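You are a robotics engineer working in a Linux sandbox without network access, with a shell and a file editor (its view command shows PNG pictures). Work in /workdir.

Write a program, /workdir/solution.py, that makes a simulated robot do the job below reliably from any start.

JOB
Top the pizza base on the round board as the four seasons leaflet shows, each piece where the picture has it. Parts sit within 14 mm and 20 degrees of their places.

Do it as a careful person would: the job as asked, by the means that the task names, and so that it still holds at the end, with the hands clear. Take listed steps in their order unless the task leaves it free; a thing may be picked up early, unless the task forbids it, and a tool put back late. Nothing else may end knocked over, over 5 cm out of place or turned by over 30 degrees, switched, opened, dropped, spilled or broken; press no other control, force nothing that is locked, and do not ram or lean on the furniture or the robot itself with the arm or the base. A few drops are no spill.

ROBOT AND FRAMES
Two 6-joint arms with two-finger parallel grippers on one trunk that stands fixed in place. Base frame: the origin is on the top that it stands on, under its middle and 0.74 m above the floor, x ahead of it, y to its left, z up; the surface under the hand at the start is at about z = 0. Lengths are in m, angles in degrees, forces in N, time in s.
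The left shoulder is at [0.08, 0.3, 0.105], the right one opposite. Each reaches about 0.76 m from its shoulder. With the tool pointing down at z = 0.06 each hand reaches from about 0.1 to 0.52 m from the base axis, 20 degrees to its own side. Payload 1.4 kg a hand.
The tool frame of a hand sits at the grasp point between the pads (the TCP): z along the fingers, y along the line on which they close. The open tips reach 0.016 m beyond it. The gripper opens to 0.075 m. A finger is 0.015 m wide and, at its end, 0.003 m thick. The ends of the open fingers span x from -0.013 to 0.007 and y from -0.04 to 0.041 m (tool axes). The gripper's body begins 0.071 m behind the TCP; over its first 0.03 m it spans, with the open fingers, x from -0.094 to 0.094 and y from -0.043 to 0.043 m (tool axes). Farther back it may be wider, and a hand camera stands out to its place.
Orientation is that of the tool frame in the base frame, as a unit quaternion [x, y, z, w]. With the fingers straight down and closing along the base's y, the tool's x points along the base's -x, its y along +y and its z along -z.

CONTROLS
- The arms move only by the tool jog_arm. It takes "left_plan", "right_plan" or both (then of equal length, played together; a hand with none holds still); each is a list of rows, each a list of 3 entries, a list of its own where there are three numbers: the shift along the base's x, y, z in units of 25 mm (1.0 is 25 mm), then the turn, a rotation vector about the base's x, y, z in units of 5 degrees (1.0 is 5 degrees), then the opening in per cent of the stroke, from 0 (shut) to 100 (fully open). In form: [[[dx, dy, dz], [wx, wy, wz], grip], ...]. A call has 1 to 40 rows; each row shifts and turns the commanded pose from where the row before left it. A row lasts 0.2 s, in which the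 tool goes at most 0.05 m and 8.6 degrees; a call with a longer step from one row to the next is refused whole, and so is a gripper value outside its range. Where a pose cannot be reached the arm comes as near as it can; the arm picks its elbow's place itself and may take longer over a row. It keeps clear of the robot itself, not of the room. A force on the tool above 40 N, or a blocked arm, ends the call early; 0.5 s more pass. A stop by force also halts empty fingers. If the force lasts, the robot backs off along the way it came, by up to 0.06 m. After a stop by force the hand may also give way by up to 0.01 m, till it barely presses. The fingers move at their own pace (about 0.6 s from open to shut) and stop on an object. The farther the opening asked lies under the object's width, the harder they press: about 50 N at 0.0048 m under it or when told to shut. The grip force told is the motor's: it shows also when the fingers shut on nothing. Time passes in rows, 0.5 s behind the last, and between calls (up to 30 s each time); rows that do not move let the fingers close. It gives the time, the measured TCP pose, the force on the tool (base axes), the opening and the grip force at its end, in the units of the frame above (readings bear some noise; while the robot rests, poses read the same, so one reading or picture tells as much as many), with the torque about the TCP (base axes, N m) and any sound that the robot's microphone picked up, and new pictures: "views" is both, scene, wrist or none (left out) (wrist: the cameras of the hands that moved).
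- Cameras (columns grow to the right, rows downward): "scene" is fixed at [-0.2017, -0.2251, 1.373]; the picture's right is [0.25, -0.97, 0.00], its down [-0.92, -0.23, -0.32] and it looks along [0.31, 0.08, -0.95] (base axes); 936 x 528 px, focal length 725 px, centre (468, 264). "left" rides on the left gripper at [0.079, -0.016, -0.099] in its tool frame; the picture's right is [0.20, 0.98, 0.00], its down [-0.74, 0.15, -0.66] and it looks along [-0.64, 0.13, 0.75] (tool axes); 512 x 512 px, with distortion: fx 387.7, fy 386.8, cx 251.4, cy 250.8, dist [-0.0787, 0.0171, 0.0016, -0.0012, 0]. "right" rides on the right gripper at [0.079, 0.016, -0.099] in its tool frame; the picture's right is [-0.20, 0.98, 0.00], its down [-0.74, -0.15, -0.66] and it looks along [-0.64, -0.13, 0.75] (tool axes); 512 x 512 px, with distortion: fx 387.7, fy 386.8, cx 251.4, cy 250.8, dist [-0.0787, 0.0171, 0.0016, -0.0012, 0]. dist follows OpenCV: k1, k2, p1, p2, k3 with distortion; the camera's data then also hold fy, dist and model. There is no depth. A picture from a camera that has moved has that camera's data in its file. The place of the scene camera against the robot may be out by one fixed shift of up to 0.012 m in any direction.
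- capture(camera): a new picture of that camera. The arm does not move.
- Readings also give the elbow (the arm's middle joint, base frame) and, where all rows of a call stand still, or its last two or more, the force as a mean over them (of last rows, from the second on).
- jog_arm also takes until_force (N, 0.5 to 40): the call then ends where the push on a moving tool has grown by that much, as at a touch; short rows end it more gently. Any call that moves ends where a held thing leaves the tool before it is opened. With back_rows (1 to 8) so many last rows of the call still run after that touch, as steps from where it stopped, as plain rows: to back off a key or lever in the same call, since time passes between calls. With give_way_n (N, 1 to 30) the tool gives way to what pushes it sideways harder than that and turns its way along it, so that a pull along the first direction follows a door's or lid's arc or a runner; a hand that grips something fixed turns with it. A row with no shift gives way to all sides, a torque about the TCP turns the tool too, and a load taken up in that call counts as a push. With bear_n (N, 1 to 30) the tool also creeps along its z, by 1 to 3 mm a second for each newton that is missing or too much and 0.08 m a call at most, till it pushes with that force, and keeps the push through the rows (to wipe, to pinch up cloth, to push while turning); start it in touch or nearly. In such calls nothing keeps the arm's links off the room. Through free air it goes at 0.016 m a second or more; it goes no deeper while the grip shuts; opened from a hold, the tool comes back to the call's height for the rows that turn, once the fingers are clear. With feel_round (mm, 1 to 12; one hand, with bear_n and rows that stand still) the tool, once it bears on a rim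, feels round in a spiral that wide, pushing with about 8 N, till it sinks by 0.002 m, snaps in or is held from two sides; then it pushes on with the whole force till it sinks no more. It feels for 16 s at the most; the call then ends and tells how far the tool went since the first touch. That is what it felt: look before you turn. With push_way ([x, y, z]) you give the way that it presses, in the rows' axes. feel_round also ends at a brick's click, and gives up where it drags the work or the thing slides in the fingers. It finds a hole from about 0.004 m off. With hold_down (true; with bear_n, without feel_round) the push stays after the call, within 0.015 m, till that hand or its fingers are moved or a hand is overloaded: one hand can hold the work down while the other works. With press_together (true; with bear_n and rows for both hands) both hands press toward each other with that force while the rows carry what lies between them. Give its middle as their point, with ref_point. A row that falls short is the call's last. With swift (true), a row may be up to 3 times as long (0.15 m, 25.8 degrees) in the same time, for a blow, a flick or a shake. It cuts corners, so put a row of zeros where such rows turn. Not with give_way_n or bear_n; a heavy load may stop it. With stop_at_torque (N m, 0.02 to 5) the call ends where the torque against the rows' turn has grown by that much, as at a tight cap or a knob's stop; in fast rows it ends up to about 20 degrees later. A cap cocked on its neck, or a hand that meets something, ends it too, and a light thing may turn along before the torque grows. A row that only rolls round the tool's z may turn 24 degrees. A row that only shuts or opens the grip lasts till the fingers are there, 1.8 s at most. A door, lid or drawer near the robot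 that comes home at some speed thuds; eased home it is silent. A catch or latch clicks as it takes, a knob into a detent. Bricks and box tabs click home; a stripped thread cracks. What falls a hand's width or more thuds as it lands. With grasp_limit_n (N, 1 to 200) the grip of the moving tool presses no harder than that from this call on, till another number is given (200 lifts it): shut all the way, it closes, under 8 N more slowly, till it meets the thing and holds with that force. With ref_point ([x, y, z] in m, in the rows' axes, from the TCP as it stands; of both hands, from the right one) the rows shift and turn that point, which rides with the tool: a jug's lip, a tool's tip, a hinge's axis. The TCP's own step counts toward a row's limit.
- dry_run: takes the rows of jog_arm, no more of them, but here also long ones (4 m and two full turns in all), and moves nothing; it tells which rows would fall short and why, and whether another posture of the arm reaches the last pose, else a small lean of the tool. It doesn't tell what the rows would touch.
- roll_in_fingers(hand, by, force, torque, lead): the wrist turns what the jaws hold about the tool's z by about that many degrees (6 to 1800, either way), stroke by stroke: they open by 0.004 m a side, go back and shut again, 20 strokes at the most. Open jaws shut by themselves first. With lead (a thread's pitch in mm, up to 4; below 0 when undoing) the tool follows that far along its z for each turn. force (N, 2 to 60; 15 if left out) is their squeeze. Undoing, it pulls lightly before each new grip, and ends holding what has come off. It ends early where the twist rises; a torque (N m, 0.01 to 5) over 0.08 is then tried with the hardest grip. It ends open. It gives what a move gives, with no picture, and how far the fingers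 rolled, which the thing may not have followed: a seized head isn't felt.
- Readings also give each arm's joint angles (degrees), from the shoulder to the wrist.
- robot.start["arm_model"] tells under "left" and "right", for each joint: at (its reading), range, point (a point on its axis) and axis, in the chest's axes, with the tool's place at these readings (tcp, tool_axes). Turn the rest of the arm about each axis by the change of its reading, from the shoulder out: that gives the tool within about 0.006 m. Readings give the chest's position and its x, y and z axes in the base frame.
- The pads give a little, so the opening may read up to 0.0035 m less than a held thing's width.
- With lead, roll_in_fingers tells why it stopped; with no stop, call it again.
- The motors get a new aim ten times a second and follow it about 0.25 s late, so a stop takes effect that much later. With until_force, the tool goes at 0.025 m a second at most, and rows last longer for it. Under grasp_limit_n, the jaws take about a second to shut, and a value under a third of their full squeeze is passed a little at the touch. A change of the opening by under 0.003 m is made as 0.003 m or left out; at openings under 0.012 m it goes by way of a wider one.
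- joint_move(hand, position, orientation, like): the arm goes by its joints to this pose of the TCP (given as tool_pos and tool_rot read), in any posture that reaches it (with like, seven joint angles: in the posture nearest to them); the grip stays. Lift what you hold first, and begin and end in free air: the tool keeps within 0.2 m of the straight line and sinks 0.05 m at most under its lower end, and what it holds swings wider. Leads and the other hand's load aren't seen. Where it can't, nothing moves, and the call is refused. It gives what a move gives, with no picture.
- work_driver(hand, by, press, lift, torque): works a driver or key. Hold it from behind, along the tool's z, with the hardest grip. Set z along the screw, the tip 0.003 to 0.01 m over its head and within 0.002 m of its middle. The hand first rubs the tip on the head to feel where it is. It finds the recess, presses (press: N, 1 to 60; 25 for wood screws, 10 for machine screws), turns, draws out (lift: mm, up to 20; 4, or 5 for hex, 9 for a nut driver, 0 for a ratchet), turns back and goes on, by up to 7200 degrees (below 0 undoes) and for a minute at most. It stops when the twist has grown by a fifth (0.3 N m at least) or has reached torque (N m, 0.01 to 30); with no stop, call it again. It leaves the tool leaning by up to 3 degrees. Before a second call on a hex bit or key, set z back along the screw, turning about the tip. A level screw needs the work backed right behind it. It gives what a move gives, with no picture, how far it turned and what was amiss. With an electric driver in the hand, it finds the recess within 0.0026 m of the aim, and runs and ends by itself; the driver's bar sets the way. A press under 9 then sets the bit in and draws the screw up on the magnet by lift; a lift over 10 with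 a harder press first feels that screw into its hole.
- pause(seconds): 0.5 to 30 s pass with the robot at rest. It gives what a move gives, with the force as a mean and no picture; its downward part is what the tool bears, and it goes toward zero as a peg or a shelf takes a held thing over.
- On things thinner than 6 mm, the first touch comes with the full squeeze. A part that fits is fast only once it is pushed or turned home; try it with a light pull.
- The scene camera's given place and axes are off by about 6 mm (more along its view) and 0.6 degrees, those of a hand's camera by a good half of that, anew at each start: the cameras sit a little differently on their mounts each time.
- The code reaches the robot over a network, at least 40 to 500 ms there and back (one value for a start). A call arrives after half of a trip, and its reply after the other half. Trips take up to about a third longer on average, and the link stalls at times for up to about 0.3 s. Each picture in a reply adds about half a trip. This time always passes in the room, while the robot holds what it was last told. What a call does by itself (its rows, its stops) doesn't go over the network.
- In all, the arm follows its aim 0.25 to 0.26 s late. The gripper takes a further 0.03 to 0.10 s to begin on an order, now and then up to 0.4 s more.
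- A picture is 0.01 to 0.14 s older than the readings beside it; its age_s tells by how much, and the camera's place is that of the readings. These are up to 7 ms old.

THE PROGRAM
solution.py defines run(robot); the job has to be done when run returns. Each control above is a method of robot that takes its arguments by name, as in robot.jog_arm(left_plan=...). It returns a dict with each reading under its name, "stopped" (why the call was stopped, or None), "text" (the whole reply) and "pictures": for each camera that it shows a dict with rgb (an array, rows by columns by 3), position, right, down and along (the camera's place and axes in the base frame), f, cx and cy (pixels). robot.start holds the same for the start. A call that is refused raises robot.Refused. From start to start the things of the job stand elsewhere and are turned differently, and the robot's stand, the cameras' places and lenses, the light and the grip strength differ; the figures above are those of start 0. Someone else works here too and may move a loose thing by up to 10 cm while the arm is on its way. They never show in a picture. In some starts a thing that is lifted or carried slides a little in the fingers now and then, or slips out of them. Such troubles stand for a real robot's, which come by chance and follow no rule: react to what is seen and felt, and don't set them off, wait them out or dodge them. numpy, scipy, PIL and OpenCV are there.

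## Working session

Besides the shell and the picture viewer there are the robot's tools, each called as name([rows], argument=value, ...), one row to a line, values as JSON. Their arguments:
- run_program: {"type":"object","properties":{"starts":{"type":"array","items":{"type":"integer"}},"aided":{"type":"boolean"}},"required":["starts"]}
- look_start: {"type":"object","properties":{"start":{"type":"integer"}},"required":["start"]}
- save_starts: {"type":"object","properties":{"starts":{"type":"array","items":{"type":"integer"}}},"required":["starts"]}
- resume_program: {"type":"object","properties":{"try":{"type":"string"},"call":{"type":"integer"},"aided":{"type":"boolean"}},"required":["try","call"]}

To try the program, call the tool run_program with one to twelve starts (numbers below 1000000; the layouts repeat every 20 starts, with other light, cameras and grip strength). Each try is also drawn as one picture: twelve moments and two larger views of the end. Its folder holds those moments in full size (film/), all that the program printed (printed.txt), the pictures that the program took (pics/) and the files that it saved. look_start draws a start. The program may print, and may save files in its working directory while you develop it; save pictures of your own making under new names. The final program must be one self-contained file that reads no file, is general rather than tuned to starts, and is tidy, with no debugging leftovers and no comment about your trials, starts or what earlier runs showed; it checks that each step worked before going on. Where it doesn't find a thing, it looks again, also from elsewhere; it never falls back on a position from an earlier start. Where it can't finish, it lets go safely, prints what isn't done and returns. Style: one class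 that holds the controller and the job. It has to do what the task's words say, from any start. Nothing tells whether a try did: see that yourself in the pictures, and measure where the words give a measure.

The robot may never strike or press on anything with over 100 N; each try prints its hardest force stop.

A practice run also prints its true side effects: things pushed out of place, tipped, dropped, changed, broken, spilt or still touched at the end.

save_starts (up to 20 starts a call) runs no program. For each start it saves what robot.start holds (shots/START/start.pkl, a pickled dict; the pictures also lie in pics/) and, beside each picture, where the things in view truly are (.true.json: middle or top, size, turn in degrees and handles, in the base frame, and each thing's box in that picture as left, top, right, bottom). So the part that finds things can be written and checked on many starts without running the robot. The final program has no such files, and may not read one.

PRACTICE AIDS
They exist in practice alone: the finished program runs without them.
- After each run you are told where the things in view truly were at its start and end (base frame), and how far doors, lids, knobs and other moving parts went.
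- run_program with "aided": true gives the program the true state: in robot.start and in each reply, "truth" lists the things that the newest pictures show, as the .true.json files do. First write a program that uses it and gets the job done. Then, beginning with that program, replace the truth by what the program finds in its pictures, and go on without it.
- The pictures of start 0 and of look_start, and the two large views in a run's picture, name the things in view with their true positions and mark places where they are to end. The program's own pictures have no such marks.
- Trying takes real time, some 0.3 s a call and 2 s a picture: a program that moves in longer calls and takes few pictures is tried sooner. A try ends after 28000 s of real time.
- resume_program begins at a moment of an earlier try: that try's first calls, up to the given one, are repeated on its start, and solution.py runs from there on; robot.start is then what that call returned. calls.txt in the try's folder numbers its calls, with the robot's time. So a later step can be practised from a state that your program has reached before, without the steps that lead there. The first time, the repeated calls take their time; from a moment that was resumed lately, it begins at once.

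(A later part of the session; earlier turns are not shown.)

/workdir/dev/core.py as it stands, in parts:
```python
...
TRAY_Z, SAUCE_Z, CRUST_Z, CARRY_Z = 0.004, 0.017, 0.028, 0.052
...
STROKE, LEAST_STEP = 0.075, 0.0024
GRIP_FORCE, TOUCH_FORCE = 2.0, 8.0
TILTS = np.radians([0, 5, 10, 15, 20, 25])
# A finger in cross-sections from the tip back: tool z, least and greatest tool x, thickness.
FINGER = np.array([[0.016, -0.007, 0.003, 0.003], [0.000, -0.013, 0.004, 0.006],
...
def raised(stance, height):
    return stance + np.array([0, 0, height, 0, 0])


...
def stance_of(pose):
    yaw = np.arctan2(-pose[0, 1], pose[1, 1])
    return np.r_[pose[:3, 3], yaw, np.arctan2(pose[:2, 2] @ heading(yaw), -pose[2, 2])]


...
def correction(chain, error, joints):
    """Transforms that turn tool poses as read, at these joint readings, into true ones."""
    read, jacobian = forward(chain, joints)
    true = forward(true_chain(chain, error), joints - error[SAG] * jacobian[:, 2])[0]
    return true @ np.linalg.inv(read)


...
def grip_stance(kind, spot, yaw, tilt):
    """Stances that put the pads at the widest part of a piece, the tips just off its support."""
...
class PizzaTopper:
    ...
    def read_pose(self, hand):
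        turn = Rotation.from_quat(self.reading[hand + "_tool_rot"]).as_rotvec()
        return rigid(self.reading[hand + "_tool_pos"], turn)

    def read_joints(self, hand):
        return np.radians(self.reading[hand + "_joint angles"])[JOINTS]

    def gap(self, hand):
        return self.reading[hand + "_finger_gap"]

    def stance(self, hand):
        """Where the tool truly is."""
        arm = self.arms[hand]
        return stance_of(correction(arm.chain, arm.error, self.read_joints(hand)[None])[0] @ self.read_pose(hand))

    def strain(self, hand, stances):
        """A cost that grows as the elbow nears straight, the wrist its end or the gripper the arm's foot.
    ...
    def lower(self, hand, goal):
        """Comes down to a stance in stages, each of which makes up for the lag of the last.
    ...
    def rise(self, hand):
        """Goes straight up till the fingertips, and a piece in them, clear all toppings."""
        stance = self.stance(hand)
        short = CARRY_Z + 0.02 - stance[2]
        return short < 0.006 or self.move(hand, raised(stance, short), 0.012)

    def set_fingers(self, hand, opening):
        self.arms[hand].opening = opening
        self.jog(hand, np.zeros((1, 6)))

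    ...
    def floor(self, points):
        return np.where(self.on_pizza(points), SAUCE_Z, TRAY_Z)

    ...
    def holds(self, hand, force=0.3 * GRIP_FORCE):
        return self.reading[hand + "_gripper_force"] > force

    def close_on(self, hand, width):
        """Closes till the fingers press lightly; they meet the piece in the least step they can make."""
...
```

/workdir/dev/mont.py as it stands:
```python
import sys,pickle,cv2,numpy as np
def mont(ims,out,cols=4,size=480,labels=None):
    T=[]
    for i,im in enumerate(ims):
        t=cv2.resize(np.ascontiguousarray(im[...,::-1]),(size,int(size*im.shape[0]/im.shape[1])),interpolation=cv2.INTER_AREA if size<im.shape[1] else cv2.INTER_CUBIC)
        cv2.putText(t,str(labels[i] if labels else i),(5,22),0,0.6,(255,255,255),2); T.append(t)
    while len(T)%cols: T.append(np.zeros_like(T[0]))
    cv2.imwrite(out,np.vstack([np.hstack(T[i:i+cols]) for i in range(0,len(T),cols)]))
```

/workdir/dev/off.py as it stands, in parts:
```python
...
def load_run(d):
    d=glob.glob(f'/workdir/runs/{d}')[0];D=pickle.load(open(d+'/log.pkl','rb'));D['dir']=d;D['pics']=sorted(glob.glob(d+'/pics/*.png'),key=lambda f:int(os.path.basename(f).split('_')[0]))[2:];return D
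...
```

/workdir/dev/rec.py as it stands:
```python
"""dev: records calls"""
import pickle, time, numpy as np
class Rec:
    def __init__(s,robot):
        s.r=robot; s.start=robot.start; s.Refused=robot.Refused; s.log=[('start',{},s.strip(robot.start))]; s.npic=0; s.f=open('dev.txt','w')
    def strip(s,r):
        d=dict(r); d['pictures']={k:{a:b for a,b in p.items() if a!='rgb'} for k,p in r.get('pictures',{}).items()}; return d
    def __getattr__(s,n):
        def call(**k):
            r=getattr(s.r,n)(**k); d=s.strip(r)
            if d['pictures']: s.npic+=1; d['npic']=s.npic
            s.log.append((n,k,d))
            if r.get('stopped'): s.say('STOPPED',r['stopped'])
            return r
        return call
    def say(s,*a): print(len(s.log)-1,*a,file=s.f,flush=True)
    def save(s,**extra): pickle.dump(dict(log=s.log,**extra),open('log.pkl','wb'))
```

```bash
cd /workdir; sed -n 760,1070p dev/core.py; cat dev/tail.py; cat dev/devcfg.py; cat dev/build.sh
```

```text
                      for back, height, turn, tilt in PIZZA_LOOKS]
            arm.tips = find_tips(views)
            if arm.tips is not None:
                return views + [self.go_and_see(hand, self.middle + [x, y * side], height, turn * side, tilt)
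                                for x, y, height, turn, tilt in TRAY_LOOKS]
        raise RuntimeError(f"the {hand} fingertips can't be made out")

    def calibrate(self):
        """Finds the arms' errors, then the pizza's middle, its speckles and the pieces."""
        views = [view for hand in HANDS for view in self.survey(hand)]
        links = sauce_links(views, self.middle)
        if {views[number].hand for one in links for number in one[:2]} != set(HANDS):
            raise RuntimeError("the pictures of the pizza don't match each other")
        self.fit_arms(views, links)
        self.fit_arms(views, links + piece_links(views, self.floor))
        self.middle = find_sauce(views, self.middle, 0.2, 0.001)[0]
        self.leaflet_x = self.middle[0] + PIZZA_RADIUS - 0.005
        texture, seen = sum(np.array(sauce_texture(view, self.middle)) for view in views)
        self.sauce = speckles(texture / np.maximum(seen, 1), seen, np.zeros(2))
        for view in views:
            self.note_pieces(view)
        self.homes = [Record(kind=piece.kind, spot=piece.spot.copy()) for piece in self.pieces]

    def fit_arms(self, views, links):
        for arm, error in zip(self.arms.values(), adjust(self.arms, views, links)):
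            arm.error = error
        for view in views:
            self.correct_view(view)

    def follow_pizza(self, view):
        """Finds the pizza anew by its speckles; what lies on it goes along."""
        if distance(view.camera[:3, 3], self.middle) > 0.3:
            return
        match = match_speckles(self.sauce, speckles(*sauce_texture(view, self.middle), self.middle), 0.002)
        if match is not None:
            middle, turn = match.motion[:, 2], bearing(match.motion[:, 0])
            for piece in self.pieces:
                if self.on_pizza(piece.spot):
                    out = piece.spot[:2] - self.middle
                    piece.spot[:2] = middle + np.hypot(*out) * heading(bearing(out) + turn - self.turn)
                    piece.spot[3] += turn - self.turn
            self.middle, self.turn = middle, turn

    def forget(self, piece, lead=True):
        self.pieces = [other for other in self.pieces if other is not piece]
        if lead:
            self.leads.insert(0, piece)

    def is_crust(self, piece):
        """Whether a strip is no more than a stretch of the yellow crust."""
        radii = distance(spine(piece.kind, piece.spot), self.middle)
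        return piece.kind == "pepper" and radii.min() > SAUCE_RADIUS - 0.008 and radii.max() < BOARD_RADIUS

    def note_pieces(self, view):
        """Brings the list of pieces up to date with a view; gives the pieces that it shows."""
        expected, shown = [piece for piece in self.pieces if in_plain_sight(view, piece)], []
        for new in find_pieces(view, self.floor, expected):
            old = min((piece for piece in self.pieces if room_between(piece, new.kind, new.spot) < -0.004),
                      key=lambda piece: distance(piece.spot, new.spot), default=None)
            if old is None and new.sure and not self.is_crust(new):
                self.pieces.append(new)
                shown.append(new)
            elif old is not None:
                same = new.kind == old.kind or not self.is_laid(old)
                if same and new.sure and new.range < max(old.range, CLOSE_SIGHT):
                    vars(old).update(vars(new))
                shown.append(old)
        for piece in expected:
            if all(piece is not other for other in shown):
                self.forget(piece)
        return shown

    def take_in(self, view):
        self.follow_pizza(view)
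        return self.note_pieces(view)

    def of_kind(self, kind):
        return [piece for piece in self.pieces if piece.kind == kind]

    def search(self, kind):
        """Looks round, first where a piece of this kind went missing, till none is missing."""
        leads = [lead.spot[:2] for lead in self.leads if lead.kind == kind
                 and all(distance(lead.spot, piece.spot) > 0.02 for piece in self.of_kind(kind))][:2]
        grid = [self.middle + [x, y] for x in (-0.18, -0.06, 0.06) for y in np.arange(-0.42, 0.43, 0.12)]
        grid.sort(key=lambda point: distance(point, (leads + [self.middle])[0]))
        for point, turn in [*product(leads, (0, 50, -50)), *product(grid, (0,)), *product(grid, (50, -50))]:
            self.take_in(self.go_and_see(self.nearer_hand(point), point, turn=turn))
            if len(self.of_kind(kind)) >= len(RECIPE[kind]):
                return True
        return False

    def review(self):
        """Looks closely at each quarter of the pizza."""
        for x, y in ((0.055, -0.055), (-0.055, -0.055), (-0.055, 0.055), (0.055, 0.055)):
            point = self.on_base(x, y, 0.0)
            self.take_in(self.go_and_see(self.nearer_hand(point), point, height=0.095, tilt=12))

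    # -------------------------------------------------------------- planning

    def on_base(self, x, y, yaw):
        """The spot for a place on the pizza, as the pizza now lies."""
        place = self.middle + x * heading(self.turn) + y * heading(self.turn + np.pi / 2)
        return np.r_[place, SAUCE_Z, yaw + self.turn]

    def sits_on(self, piece, place):
        """Whether a piece is on a place; a little more is allowed where several tries did no better."""
        spot, slack = self.on_base(*place), 1.4 if self.tries[place] > 2 else 1.0
        askew = abs(wrap(piece.spot[3] - spot[3], np.pi)) if SHAPES[piece.kind].length else 0.0
        return askew < slack * STRAIGHT_ENOUGH and distance(piece.spot, spot) < slack * NEAR_ENOUGH

    def is_laid(self, piece):
        return any(self.sits_on(piece, place) for place in RECIPE[piece.kind])

    def open_places(self, kind):
        return [place for place in RECIPE[kind]
                if not any(self.sits_on(piece, place) for piece in self.of_kind(kind))]

    def clearance(self, stances, gap, spot):
        """Least room between the gripper and the crust or any piece but one at the spot."""
        corners = finger_sections(gap)
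        corners = np.concatenate([corners[:, :3], (corners[:, :2] + corners[:, 1:3]) / 2], 1)
        points = apply(tool_poses(stances), np.vstack([corners.reshape(-1, 3), BODY]))
        radius = distance(points, self.middle)
        room = np.max([SAUCE_RADIUS - radius, radius - BOARD_RADIUS, points[..., 2] - CRUST_Z], 0)
        for piece in self.pieces:
            if room_beside(piece, spot) > 0.003:
                above = points[..., 2] - piece.spot[2] - SHAPES[piece.kind].height
                room = np.minimum(room, np.maximum(room_beside(piece, points), above))
        return room.min(1)

    def grips(self, kind, spot):
        """For each hand and tilt, the cost and the yaw of the best way to hold a piece at a spot."""
        form, costs, best_yaws = SHAPES[kind], [], []
        for hand, arm in self.arms.items():
            swing = bearing(spot[:2] - arm.foot)
            yaws = spot[3] + np.array([0, np.pi]) if form.length else swing + np.radians(np.arange(-105, 106, 15))
            stances = grip_stance(kind, spot, yaws, TILTS[:, None]).reshape(-1, 5)
            room = self.clearance(stances, 2 * form.radius + 0.01, spot)
            cost = (stances[:, 4] / 0.3) ** 2 + wrap(stances[:, 3] - swing) ** 2 + 6 * np.exp(-room / 0.004)
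            for blocked in arm.blocked:
                cost += 8 * (distance(stances, blocked) < 0.02) * (abs(wrap(stances[:, 3] - blocked[3])) < 0.5)
            cost += np.maximum(self.strain(hand, stances), self.strain(hand, raised(stances, CARRY_Z - spot[2])))
            cost = cost.reshape(len(TILTS), -1)
            costs.append(cost.min(1))
            best_yaws.append(yaws[cost.argmin(1)])
        return Record(spot=spot.copy(), costs=np.array(costs), yaws=np.array(best_yaws))

    @staticmethod
    def best_carry(piece, start, end, place=None):
        """The hand, tilt and yaws that best join two sets of grips; the piece stays level."""
        costs = start.costs + end.costs
        best = np.unravel_index(costs.argmin(), costs.shape)
        return Record(piece=piece, cost=costs[best], hand=HANDS[best[0]], tilt=TILTS[best[1]],
                      take=start.yaws[best], put=end.yaws[best], spot=end.spot, place=place)

    def spare_grips(self, kind):
        """Grips at the free spots where a piece may wait: on a tray or, failing that, on the pizza."""
        spots = [home.spot for home in self.homes if SHAPES[home.kind].length >= SHAPES[kind].length]
        yaws = (0, np.pi / 2) if SHAPES[kind].length else (0,)
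        spots += [self.on_base(x, y, yaw) for x, y, yaw in product((-0.058, 0.058), (-0.058, 0.058), yaws)]
        spare = [self.grips(kind, spot) for spot in spots
                 if all(room_between(piece, kind, spot) > 0.008 for piece in self.pieces)]
        for grips in spare:
            grips.costs += 4 * self.on_pizza(grips.spot)
        return spare

    def carry_aside(self, piece, end=None):
        """A carry to a free spot, from which the piece can go on to the end grips if given."""
        start, options = self.grips(piece.kind, piece.spot), []
        for stop in self.spare_grips(piece.kind):
            options.append(self.best_carry(piece, start, stop))
            options[-1].cost += 0 if end is None else self.best_carry(piece, stop, end).cost
        carry = min(options, key=lambda option: option.cost, default=None)
        return carry if carry is not None and np.isfinite(carry.cost) else None

    def next_carry(self, kind):
        """Shares the loose pieces of a kind out among its open places and picks what to do first."""
        places = self.open_places(kind)
        loose = [piece for piece in self.of_kind(kind) if not self.is_laid(piece)]
        if not loose:
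            return None
        starts = [self.grips(kind, piece.spot) for piece in loose]
        ends = [self.grips(kind, self.on_base(*place)) for place in places]
        carries = [[self.best_carry(piece, start, end, place) for end, place in zip(ends, places)]
                   for piece, start in zip(loose, starts)]
        costs = [[min(carry.cost, 100) + 40 * distance(carry.piece.spot, carry.spot) ** 0.5 for carry in row]
                 for row in carries]
        row, column = min(zip(*linear_sum_assignment(costs)), key=lambda pair: (
            not self.on_pizza(loose[pair[0]].spot), np.isinf(carries[pair[0]][pair[1]].cost), pair[1]))
        carry = carries[row][column]
        for other in self.pieces:
            if other is not carry.piece and room_between(other, kind, carry.spot) < 0.001:
                return self.carry_aside(other)
        return carry if np.isfinite(carry.cost) else self.carry_aside(carry.piece, ends[column])

    # -------------------------------------------------------------- handling

    def holds(self, hand, force=0.3 * GRIP_FORCE):
        return self.reading[hand + "_gripper_force"] > force

    def close_on(self, hand, width):
        """Closes till the fingers press lightly; they meet the piece in the least step they can make."""
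        short_of = width + LEAST_STEP
        for _ in range(3):
            self.set_fingers(hand, short_of)
            self.set_fingers(hand, self.gap(hand) - LEAST_STEP)
            if self.holds(hand, GRIP_FORCE):
                return True
            short_of = self.gap(hand) + 0.0018
            self.set_fingers(hand, width + 0.007)
        return False

    def pick(self, carry):
        """Grips a piece; False if it isn't where it was seen or the fingers don't get hold of it."""
        hand, piece = carry.hand, carry.piece
        kind, form, planned = piece.kind, SHAPES[piece.kind], piece.spot.copy()
        self.take_over(hand)
        self.arms[hand].opening = form.held + 0.015
        if not self.move(hand, hover_stance(kind, planned, carry.take, carry.tilt)):
            return False
        if all(piece is not shown for shown in self.take_in(self.picture(hand))):
            self.forget(piece)
            return False
        turned = wrap(piece.spot[3] - planned[3], np.pi) if form.length else 0.0
        if piece.kind != kind or distance(piece.spot, planned) > 0.012 or abs(turned) > 0.2:
            return False
        carry.take += turned
        return self.lower(hand, grip_stance(kind, piece.spot, carry.take, carry.tilt)) and self.close_on(hand, form.held)

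    def hover(self, hand, goal):
        """Lifts the held piece and takes it to a stance; goes on after a stop unless the piece is lost."""
        for _ in range(3):
            there = self.rise(hand) and self.holds(hand) and self.move(hand, goal)
            if there or not self.holds(hand):
                break
        return there and self.holds(hand)

    def put(self, carry, spot, yaw, place=None):
        """Sets the held piece down, level, on a spot, or on a place as the pizza then lies."""
        hand, kind = carry.hand, carry.piece.kind
        if not self.hover(hand, hover_stance(kind, spot, yaw, carry.tilt)):
            return False
        if place is not None:
            self.follow_pizza(self.picture(hand))
            spot, yaw = self.on_base(*place), yaw + self.on_base(*place)[3] - spot[3]
            self.tries[place] += 1
        return self.lower(hand, grip_stance(kind, spot, yaw, carry.tilt))

    def let_go(self, hand):
        """Opens the fingers just enough to clear what they hold, and lifts them away."""
        if self.holds(hand):
            self.set_fingers(hand, self.gap(hand) + 0.011)
        self.rise(hand)

    def bring(self, carry):
        """One try at a carry, and a look at what came of it; a piece that won't go down goes back."""
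        hand, piece = carry.hand, carry.piece
        if self.pick(carry):
            self.forget(piece, lead=False)
            if not self.put(carry, carry.spot, carry.put, carry.place) and self.holds(hand):
                self.put(carry, piece.spot, carry.take)
            self.leads.insert(0, Record(kind=piece.kind, spot=self.stance(hand)[:4]))
            self.let_go(hand)
            self.take_in(self.picture(hand))

    # -------------------------------------------------------------- the recipe

    def lay(self, kind):
        """Works on one step of the leaflet till each of its places is seen to be filled."""
        findable = True
        for _ in range(8 + 3 * len(RECIPE[kind])):
            if findable and len(self.of_kind(kind)) < len(RECIPE[kind]):
                findable = self.search(kind)
            if not self.open_places(kind):
                return
            carry = self.next_carry(kind)
            if carry is None:
                break
            self.bring(carry)
        if self.open_places(kind):
            raise RuntimeError(f"no way was found to lay all of the {kind}")

    def undone(self):
        return [kind for kind in RECIPE if self.middle is None or self.open_places(kind)]

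    def run(self):
        try:
            self.find_pizza()
            self.calibrate()
            for _ in range(3):
                for kind in self.undone():
                    self.lay(kind)
                self.review()
                if not self.undone():
                    break
        except Exception as trouble:
            print("Stopped:", trouble)
        for hand in HANDS:
            self.let_go(hand)
            self.park(hand)
        print("Not done: " + ", ".join(self.undone()) if self.undone() else "The pizza is topped.")


def run(robot):
    PizzaTopper(robot).run()


# ---- dev only
import sys, time, traceback
sys.path.insert(0,'/workdir/dev')
from rec import Rec
import devcfg
np.set_printoptions(linewidth=200,suppress=True,precision=1)
class Dev(PizzaTopper):
    grip='';drop=False;rng=np.random.default_rng(int(time.time()*1000)%100000)
    def truth(s): return [t for t in s.robot.log[-1][2].get('truth',[])]
    def calibrate(s):
        t=time.process_time();super().calibrate();say=s.robot.say;s.mid0=s.middle.copy();s.dropped=Counter()
        say('cal',s.middle*1e3,len(s.sauce.places),'cpu',round(time.process_time()-t),{k:len(s.of_kind(k)) for k in RECIPE})
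        for h in HANDS:
            x=s.arms[h].error;E=[]
            for p in s.pieces:
                for t in s.robot.start.get('truth',[]):
                    if distance(np.array(t['centre']),p.spot)<.025 and (p.spot[1]>s.middle[1])==(h=='left'): E.append((p.spot[:2]-t['centre'][:2])*1e3)
            say(' ',h,np.degrees(x[OFFSETS]),np.degrees(x[SAG]),x[FOOT]*1e3,x[MOUNT]*1e3,'err',np.mean(E,0) if E else '',np.std(E,0) if E else '')
    def forget(s,p,lead=True):
        if lead and hasattr(s,'mid0'): s.robot.say('  FORGET',p.kind,p.spot[:2]*1e3)
        super().forget(p,lead)
    def search(s,k):
        s.robot.say('  SEARCH',k);r=super().search(k);s.robot.say('  SEARCHED',r);return r
    def pick(s,c):
        r=super().pick(c)
        if not r: s.robot.say('  PICK FAILED',s.gap(c.hand))
        k=c.piece.kind
        if r and s.dropped[k]<devcfg.DROPS.get(k,0) and c.place and distance(c.piece.spot,c.spot)>0.15: s.drop=True;s.dropped[k]+=1
        return r
    def jog(s,h,steps,**o):
        if s.drop and len(steps)>5 and not o and np.abs(steps[:,:2]).sum()>0.1:
            s.drop=False;n=s.rng.integers(1,len(steps)-1);g=100*s.arms[h].opening/STROKE
            rows=[[(x[:3]/0.025).tolist(),(np.degrees(x[3:])/5).tolist(),g+(9 if j>=n else 0)] for j,x in enumerate(steps[:n+2])]
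            s.arms[h].opening+=.09*STROKE
            s.reading=s.robot.jog_arm(**{h+'_plan':rows});s.robot.say('  DROP at',s.stance(h)[:3]*1e3);return False
        return super().jog(h,steps,**o)
    def close_on(s,h,w):
        i=len(s.robot.log);r=super().close_on(h,w);s.grip=f"g{s.gap(h)*1e3:.1f}/{s.reading[h+'_gripper_force']}x{(len(s.robot.log)-i+1)//3}";return r
    def lower(s,h,g):
        r=super().lower(h,g)
        if not r: s.robot.say('  LOWER FAILED',(s.stance(h)-g)*1e3)
        return r
    def bring(s,c):
        i=len(s.robot.log);sp=c.piece.spot.copy();s.grip='';super().bring(c)
        w=s.on_base(*c.place) if c.place else c.spot
        n=[p for p in s.pieces if distance(p.spot,w)<0.025]
        s.robot.say(f'[{i}]',s.grip,c.piece.kind,c.hand,'RELAY' if c.place is None else '',(sp[:2]*1e3).round(),round(c.cost,1),np.degrees([c.tilt,wrap(c.take),wrap(c.put)]).round(),'->',*[f"{p.kind[:4]} {(p.spot-w)[:2]*1e3} {p.score:.2f}" for p in n],*[f"tilt {t['name'][:8]} {t['tilt']} {np.array(t['centre'])*1e3}" for t in s.truth() if t.get('tilt',0)>3])
    def lay(s,k):
        try: super().lay(k)
        except RuntimeError:
            if not devcfg.GO_ON: raise
            s.robot.say('  GAVE UP',k)
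        except Exception: s.robot.say(traceback.format_exc());raise
def run(robot):
    r=Rec(robot);J=Dev(r)
    try: J.run()
    except Exception: r.say(traceback.format_exc())
    r.say('END',J.undone(),J.middle*1e3,round(np.degrees(J.turn),1),len(J.pieces),'cpu',round(time.process_time()))
    r.save(errors={h:J.arms[h].error for h in HANDS},middle=getattr(J,'mid0',J.middle),end=(J.middle,J.turn,[(p.kind,p.spot) for p in J.pieces]))
DROPS={};GO_ON=True
cd /workdir/dev && cat core.py tail.py > ../solution.py && python -c "
import sys; sys.path.insert(0,'/workdir'); import solution"
```

```bash
cd /workdir; ls runs | tail -30; ls runs/025_start17 | head; sed -n 225,240p runs/025_start17/calls.txt | cut -c1-400; cat dev/rec.py; cat dev/ev.py
```

```text
017_start3
017_start5
017_start6
017_start7
018_start3
019_start1
019_start3
019_start6
019_start9
020_start6
021_start6
022_start6
023_start10
023_start11
023_start3
023_start6
024_start12
024_start8
025_start14
025_start15
025_start16
025_start17
025_start19
025_start20
025_start21
025_start22
025_start23
025_start24
025_start25
025_start26
calls.txt
dev.txt
film
film.png
log.pkl
pics
printed.txt
solution.py
225 423.6 s jog_arm
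226 423.9 s capture
227 426.3 s jog_arm
228 428.6 s jog_arm
229 429.9 s jog_arm
230 431.6 s jog_arm
231 433.0 s jog_arm
232 435.2 s jog_arm
233 437.9 s jog_arm
234 440.8 s jog_arm
235 441.1 s capture
236 442.8 s jog_arm
237 445.0 s jog_arm
238 446.4 s jog_arm
239 447.8 s jog_arm
240 449.4 s jog_arm
"""dev: records calls"""
import pickle, time, numpy as np
class Rec:
    def __init__(s,robot):
        s.r=robot; s.start=robot.start; s.Refused=robot.Refused; s.log=[('start',{},s.strip(robot.start))]; s.npic=0; s.f=open('dev.txt','w')
    def strip(s,r):
        d=dict(r); d['pictures']={k:{a:b for a,b in p.items() if a!='rgb'} for k,p in r.get('pictures',{}).items()}; return d
    def __getattr__(s,n):
        def call(**k):
            r=getattr(s.r,n)(**k); d=s.strip(r)
            if d['pictures']: s.npic+=1; d['npic']=s.npic
            s.log.append((n,k,d))
            if r.get('stopped'): s.say('STOPPED',r['stopped'])
            return r
        return call
    def say(s,*a): print(len(s.log)-1,*a,file=s.f,flush=True)
    def save(s,**extra): pickle.dump(dict(log=s.log,**extra),open('log.pkl','wb'))
"""short report of runs"""
import sys,glob,re
for d in sorted(sum((glob.glob(f'/workdir/runs/{a}*') for a in sys.argv[1:]),[])):
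    L=open(d+'/dev.txt').read().splitlines();print('==',d.split('/')[-1],L[0][:22],open(d+'/printed.txt').read().strip()[:200])
    G={}
    for l in L[3:]:
        m=re.search(r'g([\d.]+)/([\d.]+)x(\d) (\w+)',l)
        if m: G.setdefault(m[4][:4],[]).append(m[2]+("'"*(int(m[3])-1)))
        e=re.search(r'-> \w+ \[ *(-?[\d.]+) +(-?[\d.]+)',l)
        if re.search('[A-Z]{3}|tilt|Error|File',l) or ('->' in l and (not e or (float(e[1])**2+float(e[2])**2)>25)): print('  ',l[:190])
    print('  ',' | '.join(k+' '+' '.join(v) for k,v in G.items()))
```

```bash
cd /workdir; cat dev/off.py; cat runs/025_start17/printed.txt | cut -c1-220
```

```text
"""offline helpers"""
import pickle, sys, glob, os
from core import *
from mont import mont
np.set_printoptions(linewidth=200,suppress=True,precision=2)
NAME={'mozz':'mozzarella','yell':'pepper','toma':'tomato','cour':'courgette','mush':'mushroom','blac':'olive'}
def load_run(d):
    d=glob.glob(f'/workdir/runs/{d}')[0];D=pickle.load(open(d+'/log.pkl','rb'));D['dir']=d;D['pics']=sorted(glob.glob(d+'/pics/*.png'),key=lambda f:int(os.path.basename(f).split('_')[0]))[2:];return D
def rgb_of(D,i): return cv2.imread(D['pics'][D['log'][i][2]['npic']])[...,::-1].copy()
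def show(D,idx,out='../tmp/a.png',cols=4,size=480): mont([rgb_of(D,i) for i in idx],out,cols,size,idx)
def caps(D,a=0,b=10**6): return [i for i,(n,k,r) in enumerate(D['log']) if n=='capture' and a<=i<=b]
class Fake:
    def __init__(s,D): s.D=D;s.start=D['log'][0][2];s.i=0
    def capture(s,camera):
        r=dict(s.D['log'][s.i][2]);r['pictures']={camera:dict(r['pictures'][camera],rgb=rgb_of(s.D,s.i))};return r
def job_of(D,cal=True):
    J=PizzaTopper(Fake(D));J.middle=D['middle']
    if cal:
        for h in HANDS: J.arms[h].error=D['errors'][h]
    return J
def view_at(J,i):
    L=J.robot.D['log'];J.robot.i=i;j=i
    while L[j][0]=='capture': j-=1
    J.reading=L[j][2];v=J.picture(L[i][1]['camera']);v.i=i;v.truth=L[i][2].get('truth',[]);v.raw=rgb_of(J.robot.D,i);return v
def draw(J,idx,cols=3,size=512,verbose=True):
    ims=[]
    for i in idx:
        v=view_at(J,i);P=find_pieces(v,J.floor);im=v.raw.copy()
        for p in P:
            for q in outline(v,SHAPES[p.kind],p.spot[None])[0][0]: cv2.circle(im,tuple(q.astype(int)),1,(0,255,0) if p.sure else (0,0,255),-1)
        if verbose: print(i,*[f"{p.kind[:4]}{(p.spot[:2]*1e3).round()}{p.score:.2f}{'' if p.sure else '?'}" for p in P])
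        ims.append(im)
    mont(ims,'../tmp/a.png',cols,size,idx)
The pizza is topped.
```

```bash
cd /workdir/dev; cat > d1.py <<'E'
from off import *
for d in sys.argv[1:]:
    D=load_run(d);L=D['log']
    for i,(n,k,r) in enumerate(L):
        if r.get('stopped') and 'left the tool' in r['stopped']:
            h='left' if 'left_plan' in k else 'right'
            print(d,i,r['stopped'][:40])
            for j in range(i-2,i+3):
                n2,k2,r2=L[j];p=k2.get(h+'_plan')
                print('   ',j,n2,len(p) if p else '',round(p[0][2]*.75,1) if p else '',np.array(r2[h+'_tool_pos'])*1e3,r2[h+'_finger_gap'],r2[h+'_gripper_force'])
E
python d1.py 025_start17 025_start23 025_start26; cat ../runs/025_start17/dev.txt | cut -c1-200
```

```text
025_start17 198 stopped in row 3 (left hand): the held t
    196 jog_arm 3 45.9 [422.8 239.3  24.4] 0.0462 0.0
    197 jog_arm 3 33.3 [423.1 238.8  23.2] 0.033 0.1
    198 jog_arm 3 30.6 [423.1 238.8  23.4] 0.0308 3.7
    199 jog_arm 7 30.6 [423.9 238.7  70.1] 0.0308 3.4
    200 jog_arm 14 30.6 [389.3  90.5  74.8] 0.0308 2.9
025_start17 233 stopped in row 6 (right hand): the held 
    231 jog_arm 3 30.6 [ 387.2 -375.4   27.5] 0.0308 4.0
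    232 jog_arm 7 30.6 [ 388.2 -375.3   74.8] 0.0308 3.9
    233 jog_arm 15 30.6 [ 443.1 -240.9   75.4] 0.0308 3.4
    234 jog_arm 10 30.6 [430.1 -37.7  78.1] 0.0308 3.7
60 cal [333.  -1.] 775 cpu 27 {'mozzarella': 1, 'pepper': 4, 'tomato': 3, 'courgette': 3, 'mushroom': 3, 'olive': 4}
60   right [-0.2 -0.1 -0.1  3.1 -0.7 -2.3] [ 0.   1.3 -0.2  1.   0.2 -0. ] [  5.    0.5  -7.3  -1.7 -12.1   0. ] [ -2.7  -1.6  -1.5  -7.5   5.2 -10.1] err [-8.1 -0.8] [0.6 0.8]
60   left [ 0.  -0.6  0.   1.1  1.3  3.5] [-0.   1.   0.1  0.9 -0.5 -0. ] [-5.  -0.5 -3.2  0.5 -0.6  0. ] [-0.9 -1.1  3.3 -0.9  2.   5.1] err [-9.3 -0.5] [0.5 0.5]
80 [61] g34.4/3.1x2 mozzarella right  [ 196. -355.] 0.7 [  5. -52.  48.] -> mozz [-1.5 -1.3] 1.13
98 [81] g12.6/4.1x1 pepper left  [255. 372.] 3.7 [15. 90. -0.] -> pepp [ 4.2 -0.6] 1.13
118 [99] g12.6/4.3x2 pepper left  [200. 372.] 3.2 [ 15.  90. -90.] -> pepp [ 0.1 -5.3] 1.12
137 [119] g12.6/4.3x2 pepper left  [201. 256.] 2.8 [  0. -90.   0.] -> pepp [-1.1 -0.7] 1.15
156 [138] g12.6/4.2x2 pepper left  [256. 257.] 2.7 [  0. -90. -90.] -> pepp [-0.6  0.8] 1.14
175 [157] g30.5/2.7x2 tomato left  [416. 390.] 0.6 [  5.  14. -39.] -> toma [ 0.4 -1. ] 1.08
191 [176] g31.1/3.6x1 tomato left  [416. 315.] 2.5 [10.  2. 10.] -> toma [ 0.3 -1.2] 1.10
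198 STOPPED stopped in row 3 (left hand): the held thing left the tool; the commanded pose is now the measured one
207 [192] g30.8/3.7x1 tomato left  [416. 240.] 2.4 [  5. -10. -93.] -> toma [-0.7 -1.6] 1.08
224 [208] g31.1/3.1x1 courgette right  [ 377. -447.] 0.7 [  5. -25.  54.] -> cour [-1.6 -0.4] 1.09
233 STOPPED stopped in row 6 (right hand): the held thing left the tool; the commanded pose is now the measured one
242 [225] g30.8/4.0x1 courgette right  [ 383. -375.] 2.3 [ 10. -13. -10.] -> cour [1.3 0. ] 1.17
259 [243] g31.1/2.5x1 courgette right  [ 391. -299.] 2.3 [ 5.  0. 93.] -> cour [-1.3  1.2] 1.06
278 [260] g31.4/4.0x1 mushroom left  [336. 315.] 1.0 [  5.   3. -48.] -> mush [-0.4 -0.2] 1.20
297 [279] g31.4/3.6x2 mushroom left  [336. 390.] 0.8 [  0.  18. -25.] -> mush [ 1.3 -0.2] 1.20
317 [298] g31.1/3.3x2 mushroom left  [337. 239.] 0.7 [  0. -12. -58.] -> mush [-0.4 -0.8] 1.22
334 [318] g19.9/3.2x1 olive right  [ 283. -392.] 0.8 [  5. -23.  63.] -> oliv [0.8 1.4] 1.06
352 [335] g20.2/2.7x1 olive right  [ 276. -450.] 0.8 [  0. -35.  83.] -> oliv [-1.   2.1] 1.05
370 [353] g19.9/3.7x1 olive right  [ 293. -276.] 0.9 [ 0.  6. 13.] -> oliv [-0.4  0.2] 1.06
389 [371] g19.9/3.8x2 olive right  [ 201. -291.] 1.6 [  5. -26.  33.] -> oliv [1.6 0. ] 1.05
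399 END [] [333.2  -1.5] 0.1 18 cpu 53Traceback (most recent call last):
  File "/workdir/dev/d1.py", line 10, in <module>
    print('   ',j,n2,len(p) if p else '',round(p[0][2]*.75,1) if p else '',np.array(r2[h+'_tool_pos'])*1e3,r2[h+'_finger_gap'],r2[h+'_gripper_force'])
                                                                                    ~~^^^^^^^^^^^^^^^
KeyError: 'right_tool_pos'
```

```bash
cd /workdir/dev; cp core.py ../tmp/core_v25.py; python - <<'E'
s=open('core.py').read()
s=s.replace('''            self.set_fingers(hand, width + 0.007)
        return False
''','''            self.set_fingers(hand, width + 0.007)
        self.arms[hand].blocked.append(self.stance(hand))
        return False
''')
s=s.replace('''        """Opens the fingers just enough to clear what they hold, and lifts them away."""
        if self.holds(hand):
            self.set_fingers(hand, self.gap(hand) + 0.011)
        self.rise(hand)
''','''        """Sets down what the fingers hold, opens them just enough to clear it and lifts them away."""
        if self.holds(hand):
            stance = self.stance(hand)
            if stance[2] > CARRY_Z:
                self.lower(hand, raised(stance, self.floor(stance) + GRIP_HEIGHT - stance[2]))
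            self.set_fingers(hand, self.gap(hand) + 0.011)
        self.rise(hand)
''')
s=s.replace('''        short = CARRY_Z + 0.02 - stance[2]''','''        short = CARRY_Z + GRIP_HEIGHT - stance[2]''')
s=s.replace('''GRIP_FORCE, TOUCH_FORCE = 2.0, 8.0
''','''GRIP_FORCE, TOUCH_FORCE = 2.0, 8.0
GRIP_HEIGHT = 0.02  # of the tool over the underside of a held piece, roughly
''')
s=s.replace('''        return self.lower(hand, grip_stance(kind, piece.spot, carry.take, carry.tilt)) and self.close_on(hand, form.held)
''','''        stance = grip_stance(kind, piece.spot, carry.take, carry.tilt)
        return self.lower(hand, stance) and self.close_on(hand, form.held)
''')
open('core.py','w').write(s)
E
awk 'length>112{print FILENAME":"FNR": "length}' core.py; python -m pyflakes core.py 2>&1 | head; sh build.sh
```

```text
core.py:599: 114
core.py:896: 114
core.py:902: 113
python3.13: No module named pyflakes
```

```bash
cd /workdir/dev; python - <<'E'
s=open('core.py').read()
s=s.replace('''        arm = self.arms[hand]
        return stance_of(correction(arm.chain, arm.error, self.read_joints(hand)[None])[0] @ self.read_pose(hand))
''','''        arm, joints = self.arms[hand], self.read_joints(hand)
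        return stance_of(correction(arm.chain, arm.error, joints[None])[0] @ self.read_pose(hand))
''')
s=s.replace('''            yaws = spot[3] + np.array([0, np.pi]) if form.length else swing + np.radians(np.arange(-105, 106, 15))
''','''            yaws = spot[3] + np.array([0, np.pi]) if form.length else swing + TURNS
''')
s=s.replace('''TILTS = np.radians([0, 5, 10, 15, 20, 25])
''','''# The ways to grip a round piece: tilts of the tool, and its turns from the arm's own direction.
TILTS, TURNS = np.radians(np.arange(0, 26, 5)), np.radians(np.arange(-105, 106, 15))
''')
s=s.replace('''            cost += np.maximum(self.strain(hand, stances), self.strain(hand, raised(stances, CARRY_Z - spot[2])))
''','''            lifted = raised(stances, CARRY_Z - spot[2])
            cost += np.maximum(self.strain(hand, stances), self.strain(hand, lifted))
''')
open('core.py','w').write(s)
E
awk 'length>110{print FILENAME":"FNR": "length}' core.py; echo "DROPS={};GO_ON=False" > devcfg.py; sh build.sh
```

```text
core.py:147: 111
core.py:610: 111
core.py:727: 112
core.py:902: 111
```

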